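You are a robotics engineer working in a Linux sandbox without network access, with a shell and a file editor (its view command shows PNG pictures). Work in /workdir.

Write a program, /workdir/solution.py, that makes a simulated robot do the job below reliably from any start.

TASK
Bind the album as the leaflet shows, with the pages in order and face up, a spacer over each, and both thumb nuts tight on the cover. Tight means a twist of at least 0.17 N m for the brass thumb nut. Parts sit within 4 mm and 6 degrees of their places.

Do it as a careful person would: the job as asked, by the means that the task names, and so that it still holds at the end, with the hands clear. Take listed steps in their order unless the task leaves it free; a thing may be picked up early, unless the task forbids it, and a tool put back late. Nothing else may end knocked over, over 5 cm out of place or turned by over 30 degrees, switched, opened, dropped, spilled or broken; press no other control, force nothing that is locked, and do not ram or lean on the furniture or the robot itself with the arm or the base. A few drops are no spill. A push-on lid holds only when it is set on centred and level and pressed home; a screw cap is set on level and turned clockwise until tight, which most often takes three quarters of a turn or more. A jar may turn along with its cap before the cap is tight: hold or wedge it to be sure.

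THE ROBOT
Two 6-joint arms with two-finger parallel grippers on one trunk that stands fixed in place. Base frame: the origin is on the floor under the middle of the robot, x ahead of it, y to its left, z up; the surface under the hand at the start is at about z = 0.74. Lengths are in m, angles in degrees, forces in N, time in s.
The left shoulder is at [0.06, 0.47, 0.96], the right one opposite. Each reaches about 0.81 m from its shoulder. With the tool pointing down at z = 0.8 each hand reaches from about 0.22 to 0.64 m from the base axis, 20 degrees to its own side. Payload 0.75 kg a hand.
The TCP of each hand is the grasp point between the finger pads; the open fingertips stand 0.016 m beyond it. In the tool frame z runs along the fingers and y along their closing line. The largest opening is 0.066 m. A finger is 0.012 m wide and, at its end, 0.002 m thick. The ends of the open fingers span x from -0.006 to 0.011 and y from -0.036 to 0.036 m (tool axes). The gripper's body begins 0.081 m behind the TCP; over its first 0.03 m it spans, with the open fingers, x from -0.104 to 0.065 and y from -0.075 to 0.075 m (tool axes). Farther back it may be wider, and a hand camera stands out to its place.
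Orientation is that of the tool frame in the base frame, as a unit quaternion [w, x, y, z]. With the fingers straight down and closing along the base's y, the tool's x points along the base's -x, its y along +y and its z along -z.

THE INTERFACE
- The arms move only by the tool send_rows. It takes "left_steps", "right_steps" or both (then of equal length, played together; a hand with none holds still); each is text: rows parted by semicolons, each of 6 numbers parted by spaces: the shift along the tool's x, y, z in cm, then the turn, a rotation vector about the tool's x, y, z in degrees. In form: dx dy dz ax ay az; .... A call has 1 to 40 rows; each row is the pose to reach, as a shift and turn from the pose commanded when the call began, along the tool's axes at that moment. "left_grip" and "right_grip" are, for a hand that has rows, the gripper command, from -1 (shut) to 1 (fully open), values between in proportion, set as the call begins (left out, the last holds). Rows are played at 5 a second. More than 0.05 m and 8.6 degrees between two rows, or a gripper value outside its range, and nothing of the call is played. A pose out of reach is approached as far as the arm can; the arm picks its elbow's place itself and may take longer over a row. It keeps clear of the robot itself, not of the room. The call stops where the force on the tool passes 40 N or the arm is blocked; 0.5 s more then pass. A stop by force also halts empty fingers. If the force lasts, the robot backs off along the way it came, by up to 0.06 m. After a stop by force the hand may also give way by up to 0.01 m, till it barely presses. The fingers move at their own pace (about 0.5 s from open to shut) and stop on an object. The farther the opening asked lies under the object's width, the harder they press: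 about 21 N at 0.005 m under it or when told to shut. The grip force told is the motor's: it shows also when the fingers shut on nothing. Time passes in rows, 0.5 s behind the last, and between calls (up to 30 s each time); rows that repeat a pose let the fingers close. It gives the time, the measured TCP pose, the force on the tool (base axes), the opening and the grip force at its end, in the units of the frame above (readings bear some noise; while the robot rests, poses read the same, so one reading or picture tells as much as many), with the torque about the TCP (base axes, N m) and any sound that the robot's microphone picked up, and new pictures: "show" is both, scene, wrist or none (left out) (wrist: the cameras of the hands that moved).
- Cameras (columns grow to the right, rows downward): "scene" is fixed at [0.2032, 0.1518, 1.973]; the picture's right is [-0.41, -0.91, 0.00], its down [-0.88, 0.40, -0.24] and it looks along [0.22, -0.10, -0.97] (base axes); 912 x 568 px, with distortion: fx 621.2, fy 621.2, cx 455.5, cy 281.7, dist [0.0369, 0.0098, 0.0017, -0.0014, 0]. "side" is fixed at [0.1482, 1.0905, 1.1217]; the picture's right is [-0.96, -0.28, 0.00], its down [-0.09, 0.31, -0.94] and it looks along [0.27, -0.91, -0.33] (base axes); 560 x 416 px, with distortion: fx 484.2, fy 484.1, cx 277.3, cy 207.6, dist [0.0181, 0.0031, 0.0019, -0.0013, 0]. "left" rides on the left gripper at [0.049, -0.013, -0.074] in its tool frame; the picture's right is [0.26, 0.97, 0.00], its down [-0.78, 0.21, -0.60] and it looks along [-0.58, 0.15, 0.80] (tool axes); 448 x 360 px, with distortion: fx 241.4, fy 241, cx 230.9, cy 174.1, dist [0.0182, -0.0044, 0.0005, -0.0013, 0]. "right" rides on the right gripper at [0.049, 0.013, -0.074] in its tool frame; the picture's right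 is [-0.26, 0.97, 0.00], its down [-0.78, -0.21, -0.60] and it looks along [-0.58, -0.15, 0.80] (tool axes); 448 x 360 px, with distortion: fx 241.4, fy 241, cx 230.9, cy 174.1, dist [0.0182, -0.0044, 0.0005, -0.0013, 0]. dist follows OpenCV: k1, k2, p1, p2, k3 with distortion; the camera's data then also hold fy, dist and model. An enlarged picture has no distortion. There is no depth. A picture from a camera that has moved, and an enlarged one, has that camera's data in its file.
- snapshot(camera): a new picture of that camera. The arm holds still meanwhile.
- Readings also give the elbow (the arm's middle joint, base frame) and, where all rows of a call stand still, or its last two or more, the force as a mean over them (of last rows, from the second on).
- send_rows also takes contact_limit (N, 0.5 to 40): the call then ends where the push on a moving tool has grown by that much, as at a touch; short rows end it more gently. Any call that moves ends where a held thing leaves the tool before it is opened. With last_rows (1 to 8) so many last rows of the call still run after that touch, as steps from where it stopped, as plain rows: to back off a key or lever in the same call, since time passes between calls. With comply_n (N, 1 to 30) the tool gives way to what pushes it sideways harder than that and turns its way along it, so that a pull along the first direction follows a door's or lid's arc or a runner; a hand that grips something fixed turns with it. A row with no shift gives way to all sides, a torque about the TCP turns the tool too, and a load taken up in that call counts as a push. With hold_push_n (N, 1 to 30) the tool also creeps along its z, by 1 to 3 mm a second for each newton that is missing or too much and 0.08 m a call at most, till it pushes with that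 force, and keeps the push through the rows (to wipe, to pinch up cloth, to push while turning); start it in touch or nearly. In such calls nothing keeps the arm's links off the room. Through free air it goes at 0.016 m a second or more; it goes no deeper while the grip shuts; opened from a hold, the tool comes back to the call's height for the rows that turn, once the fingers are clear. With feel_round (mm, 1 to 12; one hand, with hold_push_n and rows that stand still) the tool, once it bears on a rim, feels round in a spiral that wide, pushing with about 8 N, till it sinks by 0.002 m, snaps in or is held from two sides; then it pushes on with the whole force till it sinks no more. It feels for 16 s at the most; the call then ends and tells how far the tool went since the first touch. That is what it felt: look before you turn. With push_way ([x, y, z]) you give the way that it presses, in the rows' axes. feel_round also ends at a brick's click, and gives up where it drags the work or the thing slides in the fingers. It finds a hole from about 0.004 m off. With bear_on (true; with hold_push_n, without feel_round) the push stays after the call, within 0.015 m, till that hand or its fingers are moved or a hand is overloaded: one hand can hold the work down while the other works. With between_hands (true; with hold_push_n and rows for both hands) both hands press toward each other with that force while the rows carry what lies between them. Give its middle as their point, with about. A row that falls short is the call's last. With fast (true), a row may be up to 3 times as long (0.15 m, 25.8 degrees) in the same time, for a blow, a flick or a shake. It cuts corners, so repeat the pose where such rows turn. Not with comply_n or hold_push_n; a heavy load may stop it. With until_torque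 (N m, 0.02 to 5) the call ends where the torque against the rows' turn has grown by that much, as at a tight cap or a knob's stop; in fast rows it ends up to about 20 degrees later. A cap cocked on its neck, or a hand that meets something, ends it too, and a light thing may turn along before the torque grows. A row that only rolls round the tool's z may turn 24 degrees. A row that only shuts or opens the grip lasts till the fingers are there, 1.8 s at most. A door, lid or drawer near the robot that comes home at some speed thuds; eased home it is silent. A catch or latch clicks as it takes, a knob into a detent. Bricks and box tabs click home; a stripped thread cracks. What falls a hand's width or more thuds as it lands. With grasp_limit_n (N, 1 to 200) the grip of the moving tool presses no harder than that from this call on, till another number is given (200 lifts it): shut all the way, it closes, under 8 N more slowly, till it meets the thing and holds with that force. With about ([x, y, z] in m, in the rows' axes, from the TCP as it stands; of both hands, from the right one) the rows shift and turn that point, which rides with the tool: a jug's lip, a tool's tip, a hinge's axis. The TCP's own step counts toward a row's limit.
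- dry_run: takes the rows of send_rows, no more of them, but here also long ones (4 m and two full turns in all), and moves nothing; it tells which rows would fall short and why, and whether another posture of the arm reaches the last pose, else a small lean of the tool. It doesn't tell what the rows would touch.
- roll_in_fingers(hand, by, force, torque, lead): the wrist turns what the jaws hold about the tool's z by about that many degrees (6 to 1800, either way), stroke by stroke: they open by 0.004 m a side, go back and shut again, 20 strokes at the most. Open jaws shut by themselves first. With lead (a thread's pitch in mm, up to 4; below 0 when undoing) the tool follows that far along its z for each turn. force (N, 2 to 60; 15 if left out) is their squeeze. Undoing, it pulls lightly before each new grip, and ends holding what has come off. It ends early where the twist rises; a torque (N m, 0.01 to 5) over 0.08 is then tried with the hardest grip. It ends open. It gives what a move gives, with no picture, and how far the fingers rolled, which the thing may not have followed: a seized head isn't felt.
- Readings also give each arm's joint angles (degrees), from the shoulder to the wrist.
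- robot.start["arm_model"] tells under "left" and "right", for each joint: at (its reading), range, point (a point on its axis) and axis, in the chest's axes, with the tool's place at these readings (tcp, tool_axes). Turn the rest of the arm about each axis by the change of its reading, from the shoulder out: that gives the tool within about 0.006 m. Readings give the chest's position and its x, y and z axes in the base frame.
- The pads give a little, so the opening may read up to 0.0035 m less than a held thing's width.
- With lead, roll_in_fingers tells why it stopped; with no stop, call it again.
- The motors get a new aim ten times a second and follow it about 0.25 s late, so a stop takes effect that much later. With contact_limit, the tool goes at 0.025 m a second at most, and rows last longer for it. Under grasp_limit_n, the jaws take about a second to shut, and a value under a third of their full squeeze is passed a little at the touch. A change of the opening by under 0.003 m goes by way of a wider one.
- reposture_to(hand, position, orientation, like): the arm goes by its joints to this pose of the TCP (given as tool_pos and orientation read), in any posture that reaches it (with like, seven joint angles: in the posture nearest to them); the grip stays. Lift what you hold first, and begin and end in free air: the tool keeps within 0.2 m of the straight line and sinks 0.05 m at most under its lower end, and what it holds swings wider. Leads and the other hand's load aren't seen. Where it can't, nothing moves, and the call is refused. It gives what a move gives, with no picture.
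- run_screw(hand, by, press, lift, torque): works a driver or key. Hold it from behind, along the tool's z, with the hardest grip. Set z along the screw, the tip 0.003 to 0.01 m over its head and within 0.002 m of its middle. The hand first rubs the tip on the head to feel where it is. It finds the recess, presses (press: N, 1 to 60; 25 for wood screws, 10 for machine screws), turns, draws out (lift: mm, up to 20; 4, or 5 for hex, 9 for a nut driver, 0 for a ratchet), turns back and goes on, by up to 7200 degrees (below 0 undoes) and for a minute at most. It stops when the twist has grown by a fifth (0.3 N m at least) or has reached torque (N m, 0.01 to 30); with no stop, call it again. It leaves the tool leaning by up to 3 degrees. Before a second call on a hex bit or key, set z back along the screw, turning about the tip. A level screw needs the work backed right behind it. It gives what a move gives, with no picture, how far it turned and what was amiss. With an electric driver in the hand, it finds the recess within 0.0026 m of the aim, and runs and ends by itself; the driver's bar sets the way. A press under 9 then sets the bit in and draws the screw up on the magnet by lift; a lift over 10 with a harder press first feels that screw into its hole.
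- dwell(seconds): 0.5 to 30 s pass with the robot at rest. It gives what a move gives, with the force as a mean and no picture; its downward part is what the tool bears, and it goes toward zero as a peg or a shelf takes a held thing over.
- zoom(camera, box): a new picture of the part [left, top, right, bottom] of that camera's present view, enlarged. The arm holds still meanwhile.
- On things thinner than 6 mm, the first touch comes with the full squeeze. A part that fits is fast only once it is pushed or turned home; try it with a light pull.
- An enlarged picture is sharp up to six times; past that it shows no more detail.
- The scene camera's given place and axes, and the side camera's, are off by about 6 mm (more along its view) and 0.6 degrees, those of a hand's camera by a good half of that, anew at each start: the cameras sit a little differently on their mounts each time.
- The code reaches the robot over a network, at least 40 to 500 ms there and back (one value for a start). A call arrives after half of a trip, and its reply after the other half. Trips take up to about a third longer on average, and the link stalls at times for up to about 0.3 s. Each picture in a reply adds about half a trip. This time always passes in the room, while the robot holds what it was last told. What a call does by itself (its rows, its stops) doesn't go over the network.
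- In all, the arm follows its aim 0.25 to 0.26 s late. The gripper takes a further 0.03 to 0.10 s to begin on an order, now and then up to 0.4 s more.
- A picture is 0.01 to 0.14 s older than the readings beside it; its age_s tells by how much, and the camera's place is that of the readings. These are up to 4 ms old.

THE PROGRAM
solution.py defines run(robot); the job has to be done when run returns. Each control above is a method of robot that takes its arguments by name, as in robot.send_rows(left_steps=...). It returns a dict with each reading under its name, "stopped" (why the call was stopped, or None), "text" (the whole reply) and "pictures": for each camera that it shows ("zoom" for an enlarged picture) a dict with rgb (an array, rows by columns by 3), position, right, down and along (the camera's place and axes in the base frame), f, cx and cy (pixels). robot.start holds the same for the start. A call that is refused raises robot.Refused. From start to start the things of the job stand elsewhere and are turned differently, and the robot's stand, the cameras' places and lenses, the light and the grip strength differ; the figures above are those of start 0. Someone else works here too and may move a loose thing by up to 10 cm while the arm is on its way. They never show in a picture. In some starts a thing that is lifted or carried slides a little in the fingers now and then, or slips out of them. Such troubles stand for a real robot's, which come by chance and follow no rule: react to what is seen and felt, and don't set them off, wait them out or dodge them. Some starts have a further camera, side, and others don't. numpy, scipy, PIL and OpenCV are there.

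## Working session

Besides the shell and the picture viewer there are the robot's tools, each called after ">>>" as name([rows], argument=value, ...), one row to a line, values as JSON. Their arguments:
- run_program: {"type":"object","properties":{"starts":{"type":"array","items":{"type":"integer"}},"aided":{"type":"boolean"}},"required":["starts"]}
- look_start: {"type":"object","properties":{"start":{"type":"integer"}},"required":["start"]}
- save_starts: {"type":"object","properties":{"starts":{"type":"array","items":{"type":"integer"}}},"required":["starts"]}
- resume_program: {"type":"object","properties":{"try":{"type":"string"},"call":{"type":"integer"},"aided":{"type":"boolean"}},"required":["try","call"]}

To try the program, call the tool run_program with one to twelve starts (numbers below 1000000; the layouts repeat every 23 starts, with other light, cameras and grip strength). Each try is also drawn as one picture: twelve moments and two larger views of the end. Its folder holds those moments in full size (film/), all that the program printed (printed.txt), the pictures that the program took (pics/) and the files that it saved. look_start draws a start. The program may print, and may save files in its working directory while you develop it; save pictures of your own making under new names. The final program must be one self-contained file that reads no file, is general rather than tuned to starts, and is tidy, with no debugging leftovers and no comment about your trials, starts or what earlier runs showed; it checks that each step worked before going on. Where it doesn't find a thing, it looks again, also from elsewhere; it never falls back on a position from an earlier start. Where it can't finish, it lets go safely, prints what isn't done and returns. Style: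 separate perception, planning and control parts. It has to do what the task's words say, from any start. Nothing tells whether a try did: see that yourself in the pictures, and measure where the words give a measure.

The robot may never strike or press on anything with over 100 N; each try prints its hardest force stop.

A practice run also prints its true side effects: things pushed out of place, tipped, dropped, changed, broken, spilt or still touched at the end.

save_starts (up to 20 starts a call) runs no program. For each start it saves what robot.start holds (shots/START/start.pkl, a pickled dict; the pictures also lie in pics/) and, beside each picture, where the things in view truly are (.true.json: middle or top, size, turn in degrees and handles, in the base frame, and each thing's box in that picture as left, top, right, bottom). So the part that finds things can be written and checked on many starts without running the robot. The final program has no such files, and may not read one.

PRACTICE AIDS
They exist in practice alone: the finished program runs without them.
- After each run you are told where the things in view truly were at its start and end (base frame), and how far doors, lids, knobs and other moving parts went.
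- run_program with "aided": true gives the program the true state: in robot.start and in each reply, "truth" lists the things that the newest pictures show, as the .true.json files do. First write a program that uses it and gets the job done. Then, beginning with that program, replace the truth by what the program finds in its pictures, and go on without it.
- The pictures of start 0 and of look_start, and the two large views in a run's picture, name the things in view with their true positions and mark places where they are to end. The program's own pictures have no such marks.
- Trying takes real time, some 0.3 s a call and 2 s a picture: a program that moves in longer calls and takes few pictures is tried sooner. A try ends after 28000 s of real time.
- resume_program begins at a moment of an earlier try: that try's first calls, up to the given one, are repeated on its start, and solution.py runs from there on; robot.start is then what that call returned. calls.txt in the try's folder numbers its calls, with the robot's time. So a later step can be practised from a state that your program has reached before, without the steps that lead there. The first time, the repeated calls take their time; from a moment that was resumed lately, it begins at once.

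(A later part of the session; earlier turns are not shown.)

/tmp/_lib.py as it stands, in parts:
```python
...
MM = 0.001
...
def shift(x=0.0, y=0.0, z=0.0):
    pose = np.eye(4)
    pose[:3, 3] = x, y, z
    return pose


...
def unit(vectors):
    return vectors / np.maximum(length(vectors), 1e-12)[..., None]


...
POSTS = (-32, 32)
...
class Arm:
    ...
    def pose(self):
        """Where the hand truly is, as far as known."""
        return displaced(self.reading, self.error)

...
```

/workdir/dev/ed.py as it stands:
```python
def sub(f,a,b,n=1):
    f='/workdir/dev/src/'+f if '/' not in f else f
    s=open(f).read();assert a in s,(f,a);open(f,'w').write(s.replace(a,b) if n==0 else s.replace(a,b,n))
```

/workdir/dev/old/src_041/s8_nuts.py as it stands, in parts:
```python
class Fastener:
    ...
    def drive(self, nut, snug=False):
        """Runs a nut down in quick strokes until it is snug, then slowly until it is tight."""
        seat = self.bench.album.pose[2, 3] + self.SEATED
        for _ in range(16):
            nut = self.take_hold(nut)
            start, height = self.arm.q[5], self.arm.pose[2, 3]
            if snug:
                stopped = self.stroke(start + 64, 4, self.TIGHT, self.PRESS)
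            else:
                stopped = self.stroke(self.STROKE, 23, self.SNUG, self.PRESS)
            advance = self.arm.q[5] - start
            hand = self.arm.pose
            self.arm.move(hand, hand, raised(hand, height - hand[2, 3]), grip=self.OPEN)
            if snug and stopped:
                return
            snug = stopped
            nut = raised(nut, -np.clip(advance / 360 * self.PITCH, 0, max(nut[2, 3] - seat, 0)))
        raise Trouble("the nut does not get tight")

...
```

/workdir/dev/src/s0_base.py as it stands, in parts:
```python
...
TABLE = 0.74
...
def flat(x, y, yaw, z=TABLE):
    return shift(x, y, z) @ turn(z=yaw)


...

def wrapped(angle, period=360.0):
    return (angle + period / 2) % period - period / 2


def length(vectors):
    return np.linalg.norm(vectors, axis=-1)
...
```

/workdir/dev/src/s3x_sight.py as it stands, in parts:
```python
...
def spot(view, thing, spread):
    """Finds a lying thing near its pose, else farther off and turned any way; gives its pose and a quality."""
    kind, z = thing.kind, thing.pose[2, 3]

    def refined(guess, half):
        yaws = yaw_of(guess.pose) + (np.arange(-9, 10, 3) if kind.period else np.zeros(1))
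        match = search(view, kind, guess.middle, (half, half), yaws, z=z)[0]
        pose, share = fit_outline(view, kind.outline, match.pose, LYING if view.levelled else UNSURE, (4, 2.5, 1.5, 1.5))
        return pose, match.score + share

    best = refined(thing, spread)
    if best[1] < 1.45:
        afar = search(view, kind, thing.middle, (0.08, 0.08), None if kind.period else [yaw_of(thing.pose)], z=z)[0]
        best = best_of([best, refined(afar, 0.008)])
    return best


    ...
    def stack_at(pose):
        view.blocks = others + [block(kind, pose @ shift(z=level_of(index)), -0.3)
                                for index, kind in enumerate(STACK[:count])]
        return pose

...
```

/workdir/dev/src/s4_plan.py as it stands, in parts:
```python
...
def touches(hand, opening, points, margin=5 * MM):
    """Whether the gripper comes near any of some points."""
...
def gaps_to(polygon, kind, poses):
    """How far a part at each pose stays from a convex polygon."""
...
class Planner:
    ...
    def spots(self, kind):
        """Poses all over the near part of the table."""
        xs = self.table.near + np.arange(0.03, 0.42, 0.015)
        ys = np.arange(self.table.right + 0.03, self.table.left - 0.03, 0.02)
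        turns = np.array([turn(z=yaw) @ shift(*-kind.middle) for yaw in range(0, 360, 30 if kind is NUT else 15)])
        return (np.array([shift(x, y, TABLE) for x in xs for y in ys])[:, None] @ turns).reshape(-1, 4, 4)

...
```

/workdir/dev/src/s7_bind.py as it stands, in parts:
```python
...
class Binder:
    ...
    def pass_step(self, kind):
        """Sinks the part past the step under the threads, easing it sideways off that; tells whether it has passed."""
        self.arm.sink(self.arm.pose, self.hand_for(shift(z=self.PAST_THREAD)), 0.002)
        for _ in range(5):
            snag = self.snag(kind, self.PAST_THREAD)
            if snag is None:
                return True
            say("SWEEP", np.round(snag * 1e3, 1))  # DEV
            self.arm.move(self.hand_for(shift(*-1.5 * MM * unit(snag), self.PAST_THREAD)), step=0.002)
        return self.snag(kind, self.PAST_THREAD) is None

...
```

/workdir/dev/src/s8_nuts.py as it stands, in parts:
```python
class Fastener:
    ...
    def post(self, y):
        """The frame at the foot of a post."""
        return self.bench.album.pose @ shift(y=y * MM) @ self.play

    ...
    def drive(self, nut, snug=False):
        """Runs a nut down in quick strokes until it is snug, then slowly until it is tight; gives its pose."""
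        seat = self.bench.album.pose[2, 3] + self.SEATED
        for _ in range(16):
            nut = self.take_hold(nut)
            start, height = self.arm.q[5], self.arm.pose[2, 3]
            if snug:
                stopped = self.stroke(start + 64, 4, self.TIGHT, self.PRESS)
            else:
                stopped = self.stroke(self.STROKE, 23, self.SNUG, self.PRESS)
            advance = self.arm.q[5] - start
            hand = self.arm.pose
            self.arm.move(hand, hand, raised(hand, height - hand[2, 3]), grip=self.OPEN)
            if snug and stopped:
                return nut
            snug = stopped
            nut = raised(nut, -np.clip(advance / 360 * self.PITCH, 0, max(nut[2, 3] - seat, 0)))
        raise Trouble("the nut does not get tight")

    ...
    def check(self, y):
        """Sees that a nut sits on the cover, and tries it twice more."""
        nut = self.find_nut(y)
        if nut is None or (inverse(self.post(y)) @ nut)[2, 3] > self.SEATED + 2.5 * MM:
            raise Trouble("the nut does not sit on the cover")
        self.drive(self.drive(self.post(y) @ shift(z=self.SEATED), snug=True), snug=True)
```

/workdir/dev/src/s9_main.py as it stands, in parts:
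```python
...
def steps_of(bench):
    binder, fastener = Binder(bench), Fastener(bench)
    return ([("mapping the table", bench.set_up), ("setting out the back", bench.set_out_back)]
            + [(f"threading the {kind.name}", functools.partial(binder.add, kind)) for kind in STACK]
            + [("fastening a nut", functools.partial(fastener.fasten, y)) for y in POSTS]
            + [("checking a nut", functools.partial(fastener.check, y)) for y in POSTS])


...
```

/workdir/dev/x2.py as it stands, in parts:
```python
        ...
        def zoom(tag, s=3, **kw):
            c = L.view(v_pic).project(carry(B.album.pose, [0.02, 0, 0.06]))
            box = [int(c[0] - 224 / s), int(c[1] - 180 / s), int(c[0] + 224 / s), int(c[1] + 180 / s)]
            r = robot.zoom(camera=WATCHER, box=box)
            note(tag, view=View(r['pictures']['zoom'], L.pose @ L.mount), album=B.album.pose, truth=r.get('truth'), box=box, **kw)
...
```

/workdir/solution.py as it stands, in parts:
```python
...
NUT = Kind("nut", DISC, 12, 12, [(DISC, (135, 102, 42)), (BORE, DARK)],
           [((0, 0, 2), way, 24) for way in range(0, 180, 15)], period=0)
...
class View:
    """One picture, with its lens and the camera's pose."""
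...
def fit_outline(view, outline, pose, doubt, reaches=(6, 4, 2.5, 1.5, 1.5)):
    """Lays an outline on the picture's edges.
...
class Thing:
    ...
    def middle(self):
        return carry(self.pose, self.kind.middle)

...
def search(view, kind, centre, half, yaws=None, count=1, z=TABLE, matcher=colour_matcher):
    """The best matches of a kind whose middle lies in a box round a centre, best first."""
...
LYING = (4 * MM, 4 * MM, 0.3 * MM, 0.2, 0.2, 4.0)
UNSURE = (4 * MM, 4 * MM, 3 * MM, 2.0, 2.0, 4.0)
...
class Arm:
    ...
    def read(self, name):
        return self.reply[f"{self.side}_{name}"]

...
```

```bash
cd /workdir; cat > /tmp/e4.py <<'EOF'
import sys; sys.path.insert(0,'/workdir/dev')
from ed import sub
sub('s7_bind.py','''        for _ in range(5):
            snag = self.snag(kind, self.PAST_THREAD)''','''        for sweep in (1.5, 2.5, 3.5, 4.5, 5.5):
            snag = self.snag(kind, self.PAST_THREAD)''')
sub('s7_bind.py','''shift(*-1.5 * MM * unit(snag), self.PAST_THREAD)''','''shift(*-sweep * MM * unit(snag), self.PAST_THREAD)''')
sub('s8_nuts.py','''        """Sees that a nut sits on the cover, and tries it twice more."""''','''        """Sees that a nut sits on the cover and tries it again, as the stack may have settled under the other."""''')
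sub('s8_nuts.py','''        self.drive(self.drive(self.post(y) @ shift(z=self.SEATED), snug=True), snug=True)''','''        self.drive(self.post(y) @ shift(z=self.SEATED), snug=True)''')
sub('s8_nuts.py','''then slowly until it is tight; gives its pose."""''','''then slowly until it is tight."""''')
sub('s8_nuts.py','''            if snug and stopped:
                return nut''','''            if snug and stopped:
                return''')
sub('s9_main.py','''functools.partial(fastener.check, y)) for y in POSTS])''','''functools.partial(fastener.check, y)) for y in 2 * POSTS])''')
EOF
python /tmp/e4.py; cat dev/src/s4_plan.py
```

```text
# =============================================================================
# Planning: grasps and reach
# =============================================================================

WORKER, WATCHER = "right", "left"
LINKAGES = {side: Linkage(side) for side in (WORKER, WATCHER)}
WIDEST = 66 * MM
OVER_TABLE, OVER_POSTS = 0.04, 0.098
GRIPPER = np.array([[x, y, z] for x in (-0.107, 0.065) for y in (-0.075, 0.075) for z in (-0.097, -0.14)]
                   + [[0, y, 0] for y in (-0.04, 0.04)])
WRIST = np.array([[x, y, -0.097] for x in (-0.045, 0.05) for y in (-0.03, 0.03)]
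                 + [[0, -0.075, -0.097], [0, 0.075, -0.097], [-0.06, 0, -0.17]])
BODY_FRONT, BODY_TOP = 0.195, 0.935
TIPPING = [shift(x, 0, z) @ DOWN for x, z in ((0.026, 0.045), (0.026, 0.017), (-0.008, 0.017), (-0.008, 0.045))]


class Grasp:
    """A way to hold a part: the hand's pose in the part's frame, before and after the fingers shut."""

    def __init__(self, kind, grip, flip, tilt):
        point, way, self.width = grip
        self.tilt = tilt
        self.opening = min(WIDEST, self.width + (30 if kind is BACK else 18) * MM)
        lift = (0.7 + 3.3 * abs(np.sin(np.radians(tilt)))) * MM
        centring = shift(x=TIP[0, 3] if kind is NUT else 0)
        self.reach, self.hold = (shift(*point + lift * UP) @ turn(z=angle - 90 + flip) @ turn(y=tilt) @ DOWN @ centring
                                 for angle in (way, 0 if kind is SPACER else way))
        self.rough = kind is SPACER and (way != 0 or point.any())
        self.cost = (tilt / 20) ** 2 + abs(tilt) / 20
        if kind is SPACER:
            self.cost += abs(way) / 10 + (way / 25) ** 2 + (point[1] / 0.025) ** 2
        elif kind is not NUT:
            self.cost += 0.5 * abs(np.sin(np.radians(way)))


@functools.cache
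def grasps_of(kind):
    return [Grasp(kind, grip, flip, tilt) for grip in kind.grips for flip in (0, 180)
            for tilt in (0, -10, 10, -18, 18, -26, 26, -33, 33, -40, -46)]


SLANTED = [Grasp(NUT, (0 * UP, way, 24 * MM), 0, 36) for way in range(90, 450, 15)]


def strain(side, hands, leeway=0.0):
    """How awkward it is to work at hand poses; infinite where, with a leeway in degrees, they are out of reach."""
    linkage = LINKAGES[side]
    q = linkage.joints(hands)
    slack = np.minimum(linkage.slack(q), linkage.slack(linkage.joints(raised(hands, OVER_POSTS))) + 4) - 6
    cost = (2 / (1 + np.maximum(slack, 0) / 4) + (np.maximum(46 - q[..., 2], 0) / 6) ** 2
            + 4 * np.maximum(-slack, 0) + abs(q[..., 3]) / 60 + abs(q[..., 5]) / 200)
    return np.where(slack > -leeway, cost, np.inf)


def binding_grasps(kind, album):
    """The grasps with which the worker can bring a part to its place, and their costs, best first."""
    steepest = {BACK: 40, NUT: 0}.get(kind, 10)
    grasps = [grasp for grasp in grasps_of(kind) if abs(grasp.tilt) <= steepest and not grasp.rough]
    costs = strain(WORKER, raised(album, 0.01) @ np.array([grasp.hold for grasp in grasps]))
    ways = [(cost + 2 * grasp.cost, grasp) for cost, grasp in zip(costs, grasps) if cost < np.inf]
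    return sorted(ways, key=lambda way: way[0])


def berth(side):
    """Where a hand waits, out of the scene camera's and the other arm's way."""
    outward = -LINKAGES[side].mirror
    return shift(0.12, 0.78 * outward, 0.97) @ turn(z=80 * outward) @ DOWN


def overlook(side, point):
    """A hand's pose for looking down on a point of the table."""
    shoulder = LINKAGES[side].shoulder[:2]
    x, y = point[:2] - shoulder
    return (flat(*shoulder, np.degrees(np.arctan2(y, x)), TABLE + 0.17)
            @ shift(np.clip(np.hypot(x, y) - 0.06, 0.2, 0.46)) @ turn(y=8) @ DOWN)


def scan_points():
    """Hands, and points for them to look at, that cover the table."""
    return [(side, np.array([x, y * linkage.mirror])) for side, linkage in LINKAGES.items()
            for x, y in ((0.25, -0.14), (0.35, -0.06), (0.44, -0.2), (0.51, -0.38), (0.52, -0.51), (0.31, -0.4))]


def watch_pose(album):
    """Where the watching hand holds its camera to see the posts from the spine's side, and the cost."""
    linkage = LINKAGES[WATCHER]
    sight = shift(0, 0, POST_TOP - 0.012)
    camera = turn(y=90 + 35) @ shift(z=-0.28) @ turn(y=17) @ turn(z=14.85) @ shift(-0.0464, 0.013, 0.0896)
    offsets = np.array([0, -10, 10, -20, 20, -30, 30])
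    hands = np.array([album @ sight @ turn(z=angle) @ camera for angle in offsets])
    slack = linkage.slack(linkage.joints(hands)) - 8
    cost = np.where(slack > 0, 2 / (1 + np.maximum(slack, 0) / 4), 100 - slack) + (offsets / 20) ** 2
    return hands[cost.argmin()], cost.min()


# =============================================================================
# Planning: room on the table
# =============================================================================

Move = collections.namedtuple("Move", "thing side grasp pose")


def points_on(thing, sunk=0.0):
    """Points on the rim of a thing, sunk by some depth, on its ornament and along the posts of the back."""
    kind = thing.kind
    rim = Outline().loop(kind.body / MM, (thing.top - sunk) / MM, 6).rows[:, :3]
    ornament = kind.outline.rows[kind.outline.rows[:, 2] > kind.thickness + MM, :3]
    posts = [[0, y * MM, z] for y in POSTS for z in np.arange(0.02, POST_TOP + 0.005, 0.008) if kind is BACK]
    return carry(thing.pose, np.r_[rim, ornament, np.reshape(posts, (-1, 3))])


def touches(hand, opening, points, margin=5 * MM):
    """Whether the gripper comes near any of some points."""
    x, y, z = carry(inverse(hand), points).T
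    depth = -z
    fingers = ((depth > -MM) & (depth < 0.1) & (abs(y) < opening / 2 + 3 * MM + np.minimum(0.6 * depth, 0.028) + margin)
               & (x > -6 * MM - 0.37 * np.minimum(depth, 0.062) - margin)
               & (x < 6 * MM + 0.22 * np.minimum(depth, 0.05) + margin))
    body = (depth > 0.088 - margin) & (x > -0.107 - margin) & (x < 0.065 + margin) & (abs(y) < 0.075 + margin)
    return (fingers | body).any()


def gaps_to(polygon, kind, poses):
    """How far a part at each pose stays from a convex polygon."""
    def beyond(convex, points):
        normals, offsets = sides_of(convex)
        return ((points[..., :2] @ normals.T).min(1) - offsets).max(1)

    body = box(*np.c_[kind.body.min(0), kind.body.max(0)].ravel())
    ours = np.c_[body, np.zeros(4), np.ones(4)] @ poses.transpose(0, 2, 1)
    theirs = (polygon - poses[:, None, :2, 3]) @ poses[:, :2, :2]
    return np.maximum(beyond(polygon, ours), beyond(body, theirs))


def spread_out(values, slope):
    """The least sequence over the values that changes by no more than a slope, with a step to spare."""
    index = np.arange(len(values))
    apart = np.maximum(abs(index - index[:, None]) - 1, 0)
    return np.maximum((np.array(values) - slope * apart).max(1), 0)


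class Planner:
    """Chooses what to move next, how and where, among the things on the table."""

    CLEARING, REGRASP, HANDOVER = 9.0, 12.0, 30.0

    def __init__(self, table):
        self.table = table
        self.things, self.album = [], None
        self.mishaps = collections.Counter()
        sites = np.array([flat(table.near + x, y, yaw) for x in np.arange(0.07, 0.24, 0.01)
                          for y in np.arange(-0.25, -0.139, 0.01) for yaw in (-90, -80, -70, -60)])
        reach = length(sites[:, :2, 3] - LINKAGES[WORKER].shoulder[:2])
        costs = ((reach - 0.45) / 0.04) ** 2 + ((sites[:, 1, 3] + 0.21) / 0.04) ** 2 + [watch_pose(s)[1] for s in sites]
        fit = costs < costs.min() + 5
        self.sites, self.site_costs = sites[fit], costs[fit]

    @property
    def standing(self):
        """Everything on the table."""
        return self.things + ([self.album] if self.album else [])

    @property
    def site(self):
        return self.album.pose if self.album else self.sites[self.site_costs.argmin()]

    def leaflet_gap(self, points):
        """How far some points stay in front of the leaflet, which leans back."""
        return distance_to(self.table.leaflet, points - np.outer(points[:, 2] - TABLE, [0.45, 0, 0])).min()

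    def in_the_way(self, hand, grasp, thing, clouds):
        """The things that the gripper meets at a pose, or None if it meets what cannot be moved."""
        wrist = carry(hand, np.r_[WRIST, WRIST - 0.04 * UP])
        other_post = [[0, -grasp.hold[1, 3], z] for z in np.arange(0.02, POST_TOP + 0.005, 0.008)]
        if (self.leaflet_gap(carry(hand, GRIPPER)) < 8 * MM
                or ((wrist[:, 0] < BODY_FRONT) & (wrist[:, 2] < BODY_TOP)).any()
                or thing.kind is BACK and touches(grasp.hold, grasp.opening, other_post)):
            return None
        return [other for other, points in clouds.items() if other is not thing and touches(hand, grasp.opening, points)]

    def ways_to_pick(self, side, thing, ways, fixed, leeway=0.0):
        """Of some grasps with costs, those with which an arm can take a thing: (cost, grasp, things in the way)."""
        clouds = {other: points_on(other, 12 * MM * thing.fallen)
                  for other in self.standing if length(other.middle - thing.middle) < 0.3}
        hands = thing.pose @ np.reshape([grasp.reach for _, grasp in ways], (-1, 4, 4))
        found = []
        for (cost, grasp), hand, effort in zip(ways, hands, strain(side, hands, leeway)):
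            others = self.in_the_way(hand, grasp, thing, clouds) if effort < np.inf else None
            if others is not None and not any(other in fixed for other in others):
                cost += effort + 3 * self.mishaps[grasp] + self.CLEARING * len(others)
                found.append((cost, grasp, [] if thing.fallen else others))
        return sorted(found, key=lambda way: way[0])

    def spots(self, kind):
        """Poses all over the near part of the table."""
        xs = self.table.near + np.arange(0.03, 0.42, 0.015)
        ys = np.arange(self.table.right + 0.03, self.table.left - 0.03, 0.02)
        turns = np.array([turn(z=yaw) @ shift(*-kind.middle) for yaw in range(0, 360, 30 if kind is NUT else 15)])
        return (np.array([shift(x, y, TABLE) for x in xs for y in ys])[:, None] @ turns).reshape(-1, 4, 4)

    def outlook(self, kind, poses, soon):
        """How much work is left for a part that lies at each pose; unless wanted soon, it leaves the middle free."""
        middles = poses[:, :2, :3] @ kind.middle + poses[:, :2, 3]
        outward = middles - LINKAGES[WORKER].shoulder[:2]
        cost = self.HANDOVER + 20 * length(outward)
        near = length(outward) < 0.7
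        stretched = poses[near]
        stretched[:, :2, 3] += 0.012 * unit(outward[near])
        plain = [(self.REGRASP + grasp.cost, grasp) for grasp in grasps_of(kind)
                 if grasp.tilt in (0, -18, 18) and not grasp.rough]
        for ways in (binding_grasps(kind, self.site), plain):
            for extra, grasp in ways[::len(ways) // 16 + 1]:
                cost[near] = np.minimum(cost[near], extra + strain(WORKER, stretched @ grasp.hold))
        nearest = np.min([length(middles - linkage.shoulder[:2]) for linkage in LINKAGES.values()], axis=0)
        cost += 150 * np.maximum(nearest - 0.58, 0)
        return cost + (0 if soon else 5) * ((abs(middles[:, 1]) < 0.16) & (middles[:, 0] < 0.52))

    def best_hop(self, thing, poses, costs, fixed, may_clear):
        """The cheapest pick and place to one of some poses, and the things to clear away first."""
        kind = thing.kind
        room = (30 if kind is NUT else 20) * MM
        corners = np.c_[kind.body, 0 * kind.body[:, 0], 1 + 0 * kind.body[:, 0]] @ poses.transpose(0, 2, 1)
        free = self.table.holds(corners, 0.025 if kind in (NUT, SPACER) else 0.004).all(1)
        for polygon in [self.table.leaflet] + [other.footprint for other in fixed]:
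            free &= gaps_to(polygon, kind, poses) > room + 15 * MM
        poses, costs = poses[free], costs[free]
        others = [other for other in self.things if other is not thing and other not in fixed]
        gaps = np.reshape([gaps_to(other.footprint, kind, poses) - room - (10 * MM if other.kind is NUT else 0)
                           for other in others], (len(others), len(poses))).T
        clearing = self.CLEARING if may_clear and not thing.fallen else np.inf
        costs = (costs + length(poses[:, :2, 3] - thing.pose[:2, 3])
                 + np.where(gaps < 0, clearing, np.exp(-abs(gaps) / 0.015)).sum(1))
        options = []
        for side, linkage in LINKAGES.items():
            reach = length(poses[:, :2, :3] @ kind.middle + poses[:, :2, 3] - linkage.shoulder[:2])
            rough_costs = costs + 60 * np.maximum(reach - 0.56, 0)
            spots = np.argsort(rough_costs)[:2500]
            spots = spots[rough_costs[spots] < np.inf]
            ways = [(grasp.cost, grasp) for grasp in grasps_of(kind)]
            for cost, grasp, met in self.ways_to_pick(side, thing, ways, fixed if may_clear else self.standing, 4)[:24]:
                totals = cost + costs[spots] + strain(side, poses[spots] @ grasp.hold)
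                options += [(totals[i], side, grasp, spots[i], met) for i in np.argsort(totals)[:20] if totals[i] < np.inf]
        clouds = {other: points_on(other) for other in self.standing}
        for _, side, grasp, spot, met in sorted(options, key=lambda option: option[0]):
            cleared = met + [other for other, gap in zip(others, gaps[spot]) if gap < 0 and other not in met]
            met = self.in_the_way(poses[spot] @ grasp.hold, grasp, thing, clouds)
            if met is not None and all(other in cleared for other in met):
                return Move(thing, side, grasp, poses[spot]), cleared
        return None, []

    def first_move(self, thing, poses=None, costs=None, fixed=(), depth=0):
        """The first move on a thing's way to a better pose: its own, or that of a thing in the way."""
        if poses is None:
            poses = self.spots(thing.kind)
            costs = self.outlook(thing.kind, poses, soon=depth == 0)
        fixed = list(fixed) + ([self.album] if self.album else [])
        for _ in range(4):
            move, others = self.best_hop(thing, poses, costs, fixed, may_clear=depth < 2)
            if not others:
                return move
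            kept = fixed + [thing, Thing(thing.kind, move.pose)]
            moves = [self.first_move(other, fixed=kept, depth=depth + 1) for other in others]
            if all(moves):
                return moves[0]
            fixed += [other for other, move in zip(others, moves) if move is None]
        return None

    def direct_move(self, kind):
        """The pick, with no pose to place at, that takes a part of a kind straight to the posts, if there is one."""
        ways = [(cost, Move(thing, WORKER, grasp, None)) for thing in self.things if thing.kind is kind is not BACK
                for cost, grasp, _ in self.ways_to_pick(WORKER, thing, binding_grasps(kind, self.site), self.standing)]
        return min(ways, key=lambda way: way[0])[1] if ways else None

    def rescue(self):
        """A move that takes a fallen thing off what it lies on, if there is one."""
        return next(filter(None, (self.first_move(thing) for thing in self.things if thing.fallen)), None)

    def next_move(self, kind):
        """The next move on the way of the back to its site, or of another kind to the posts."""
        things = sorted((thing for thing in self.things if thing.kind is kind),
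                        key=lambda thing: length(thing.middle - LINKAGES[WORKER].shoulder))
        to_site = (self.first_move(thing, self.sites, self.site_costs) for thing in things if kind is BACK)
        for move in itertools.chain([self.direct_move(kind)], to_site, map(self.first_move, things)):
            if move:
                return move
        raise Trouble(f"no {kind.name} can be reached")

    def upending_move(self, nut):
        """A move that stands a nut on its rim, and the spot, whose x points away from the nut's upper face."""
        picks = self.ways_to_pick(WORKER, nut, [(0, grasp) for grasp in SLANTED], self.standing)
        on_rim = shift(z=NUT.radius) @ turn(y=-88) @ shift(z=-4.5 * MM) @ SLANTED[0].hold
        hands = [on_rim, *TIPPING]
        spots = self.spots(NUT)
        others = [other for other in self.standing if other is not nut]
        room = np.min([gaps_to(polygon, NUT, spots) for polygon in [self.table.leaflet] + [o.footprint for o in others]], 0)
        costs = sum(strain(WORKER, spots @ hand) for hand in hands) + 100 * np.maximum(0.1 - room, 0)
        fit = (costs < np.inf) & (room > 0.04) & self.table.holds(spots[:, :2, 3], 0.08)
        clouds = {other: points_on(other) for other in others}
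        for spot in spots[fit][np.argsort(costs[fit])]:
            if picks and all(self.in_the_way(spot @ hand, SLANTED[0], nut, clouds) == [] for hand in hands):
                return Move(nut, WORKER, picks[0][1], spot @ on_rim @ inverse(picks[0][1].hold)), spot
        raise Trouble("there is no room to turn the nut over")

    def is_site(self, move):
        return move.thing.kind is BACK and (self.sites == move.pose).all((1, 2)).any()

    def route(self, side, start, goal, load=None):
        """Hand poses from one pose to another: low over the table, clear of the posts and the leaflet.

        load holds the corners of a held part, in the hand's frame.
        """
        shape = GRIPPER if load is None else np.r_[GRIPPER, load]
        height = OVER_POSTS if load is None else OVER_TABLE + 0.1 * length(load).max()

        def lowest(pose):
            return carry(pose, shape)[:, 2].min() - TABLE

        def lift(pose):
            points = carry(pose, shape)
            low = points[points[:, 2] < TABLE + OVER_POSTS, :2]
            tall = [thing for thing in self.standing if thing.kind is BACK and not thing.held]
            near = len(low) and any(gaps_to(np.r_[low, low + MM], BACK, thing.pose[None]) < 0.04 for thing in tall)
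            return OVER_POSTS - lowest(pose) if near else 0.0

        poses = LINKAGES[side].swing(*(raised(pose, max(0.0, height - lowest(pose))) for pose in (start, goal)))
        pulls = spread_out([0.025 - self.leaflet_gap(carry(pose, shape)) for pose in poses], 0.02)
        drawn_back = [shift(x=-pull) @ pose for pull, pose in zip(pulls, poses)]
        lifts = spread_out([lift(pose) for pose in drawn_back], 0.025)
        return [raised(poses[0], lifts[0]), *map(raised, drawn_back, lifts), raised(poses[-1], lifts[-1]), goal]
```

```bash
cd /workdir; cat > dev/final.sh <<'EOF'
#!/bin/bash
cd /workdir && LC_ALL=C && cat $(ls dev/src/s*.py) | grep -v '# DEV$' > solution.py && python -c "import solution" && python dev/unused.py
EOF
chmod +x dev/final.sh; cat > dev/unused.py <<'EOF'
import ast,re,collections
src=open('/workdir/solution.py').read();tree=ast.parse(src)
uses=collections.Counter()
for n in ast.walk(tree):
    if isinstance(n,ast.Name) and isinstance(n.ctx,ast.Load): uses[n.id]+=1
    if isinstance(n,ast.Attribute) and isinstance(n.ctx,ast.Load): uses[n.attr]+=1
for n in ast.walk(tree):
    if isinstance(n,(ast.FunctionDef,ast.ClassDef)) and not uses[n.name] and n.name not in('run','__init__'): print('unused def',n.name)
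    if isinstance(n,ast.Attribute) and isinstance(n.ctx,ast.Store) and not uses[n.attr]: print('unused attr',n.attr,n.lineno)
    if isinstance(n,ast.Name) and isinstance(n.ctx,ast.Store) and not uses[n.id] and n.id!='_': print('unused name',n.id,n.lineno)
    if isinstance(n,ast.alias) and not uses[(n.asname or n.name)]: print('unused import',n.name)
    if isinstance(n,ast.FunctionDef):
        loads={m.id for m in ast.walk(n) if isinstance(m,ast.Name) and isinstance(m.ctx,ast.Load)}
        for m in ast.walk(n):
            if isinstance(m,ast.Name) and isinstance(m.ctx,ast.Store) and m.id not in loads and m.id!='_': print('unused local',m.id,m.lineno)
            if isinstance(m,ast.arg) and m.arg not in loads and m.arg!='self': print('unused arg',m.arg,m.lineno)
import builtins
defined={n.id for n in ast.walk(tree) if isinstance(n,ast.Name) and isinstance(n.ctx,ast.Store)}|{n.name for n in ast.walk(tree) if isinstance(n,(ast.FunctionDef,ast.ClassDef,ast.ExceptHandler))}|{n.arg for n in ast.walk(tree) if isinstance(n,ast.arg)}|{n.asname or n.name for n in ast.walk(tree) if isinstance(n,ast.alias)}|set(dir(builtins))
print('undefined',{n.id for n in ast.walk(tree) if isinstance(n,ast.Name)}-defined)
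L=src.split('\n');print(len(L),'lines; over 120:',[i+1 for i,l in enumerate(L) if len(l)>120])
print([l for l in L if re.search(r'\b(say|note|DEV|truth|open)\(?\b',l) and 'def ' not in l][:10])
EOF
dev/final.sh
```

```text
unused def wrapped
undefined set()
2177 lines; over 120: [857, 898, 919, 1166, 1229, 1282, 1478]
['        """Goes with open fingers to the nut on a post; gives its pose, or None if it is not there."""', '        """Turns the open hand back, centres it on a nut and grips; gives the nut\'s pose."""']
```

```bash
cd /workdir; for n in 857 898 919 1166 1229 1282 1478; do sed -n ${n}p solution.py; done; grep -n "wrapped" dev/*.py dev/src/*.py | cut -d: -f1 | sort -u | tr '\n' ' '
```

```text
        pose, share = fit_outline(view, kind.outline, match.pose, LYING if view.levelled else UNSURE, (4, 2.5, 1.5, 1.5))
        return [flat(*middle[:2], 0, TABLE + z) for z in {0.0} | {other.top for other in others if other.kind.radius > 0.06}]
    pose, share = fit_outline(view, whole, stack_at(pose), (2 * MM, 2 * MM, lean * 3 * MM, lean, lean, 2), (4, 2.5, 1.5))
        return [other for other, points in clouds.items() if other is not thing and touches(hand, grasp.opening, points)]
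                options += [(totals[i], side, grasp, spots[i], met) for i in np.argsort(totals)[:20] if totals[i] < np.inf]
        room = np.min([gaps_to(polygon, NUT, spots) for polygon in [self.table.leaflet] + [o.footprint for o in others]], 0)
        picture = self.robot.zoom(camera=self.side, box=box)["pictures"]["zoom"] if box else self.reply["pictures"][self.side]
dev/a21.py dev/c1.py dev/c3.py dev/d9.py dev/f5.py dev/g8.py dev/src/s0_base.py dev/x13.py 
```

```bash
cd /workdir; cat > /tmp/e5.py <<'EOF'
import sys; sys.path.insert(0,'/workdir/dev')
from ed import sub
sub('s0_base.py','''def wrapped(angle, period=360.0):
    return (angle + period / 2) % period - period / 2


''','')
f='s3x_sight.py'
sub(f,'''        pose, share = fit_outline(view, kind.outline, match.pose, LYING if view.levelled else UNSURE, (4, 2.5, 1.5, 1.5))''','''        pose, share = fit_outline(view, kind.outline, match.pose, doubt, (4, 2.5, 1.5, 1.5))''')
sub(f,'''    kind, z = thing.kind, thing.pose[2, 3]

    def refined''','''    kind, z = thing.kind, thing.pose[2, 3]
    doubt = LYING if view.levelled else UNSURE

    def refined''')
sub(f,'''        return [flat(*middle[:2], 0, TABLE + z) for z in {0.0} | {other.top for other in others if other.kind.radius > 0.06}]''','''        levels = {0.0} | {other.top for other in others if other.kind.radius > 0.06}
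        return [flat(*middle[:2], 0, TABLE + z) for z in levels]''')
sub(f,'''    pose, share = fit_outline(view, whole, stack_at(pose), (2 * MM, 2 * MM, lean * 3 * MM, lean, lean, 2), (4, 2.5, 1.5))''','''    doubt = (2 * MM, 2 * MM, lean * 3 * MM, lean, lean, 2)
    pose, share = fit_outline(view, whole, stack_at(pose), doubt, (4, 2.5, 1.5))''')
f='s4_plan.py'
sub(f,'''        return [other for other, points in clouds.items() if other is not thing and touches(hand, grasp.opening, points)]''','''        return [other for other in clouds if other is not thing and touches(hand, grasp.opening, clouds[other])]''')
sub(f,'''                options += [(totals[i], side, grasp, spots[i], met) for i in np.argsort(totals)[:20] if totals[i] < np.inf]''','''                options += [(totals[i], side, grasp, spots[i], met)
                            for i in np.argsort(totals)[:20] if totals[i] < np.inf]''')
sub(f,'''        room = np.min([gaps_to(polygon, NUT, spots) for polygon in [self.table.leaflet] + [o.footprint for o in others]], 0)''','''        polygons = [self.table.leaflet] + [other.footprint for other in others]
        room = np.min([gaps_to(polygon, NUT, spots) for polygon in polygons], 0)''')
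sub('s5_arm.py','''        picture = self.robot.zoom(camera=self.side, box=box)["pictures"]["zoom"] if box else self.reply["pictures"][self.side]
        view = View(picture, self.pose @ self.mount)''','''        reply = self.robot.zoom(camera=self.side, box=box) if box else self.reply
        view = View(reply["pictures"]["zoom" if box else self.side], self.pose @ self.mount)''')
EOF
python /tmp/e5.py; echo 'def wrapped(angle, period=360.0): return (angle + period / 2) % period - period / 2' | tee -a dev/lib.py >> dev/devlog.py; dev/final.sh; cp solution.py dev/old/final_046.py
```

```text
undefined set()
2178 lines; over 120: []
['        """Goes with open fingers to the nut on a post; gives its pose, or None if it is not there."""', '        """Turns the open hand back, centres it on a nut and grips; gives the nut\'s pose."""']
```

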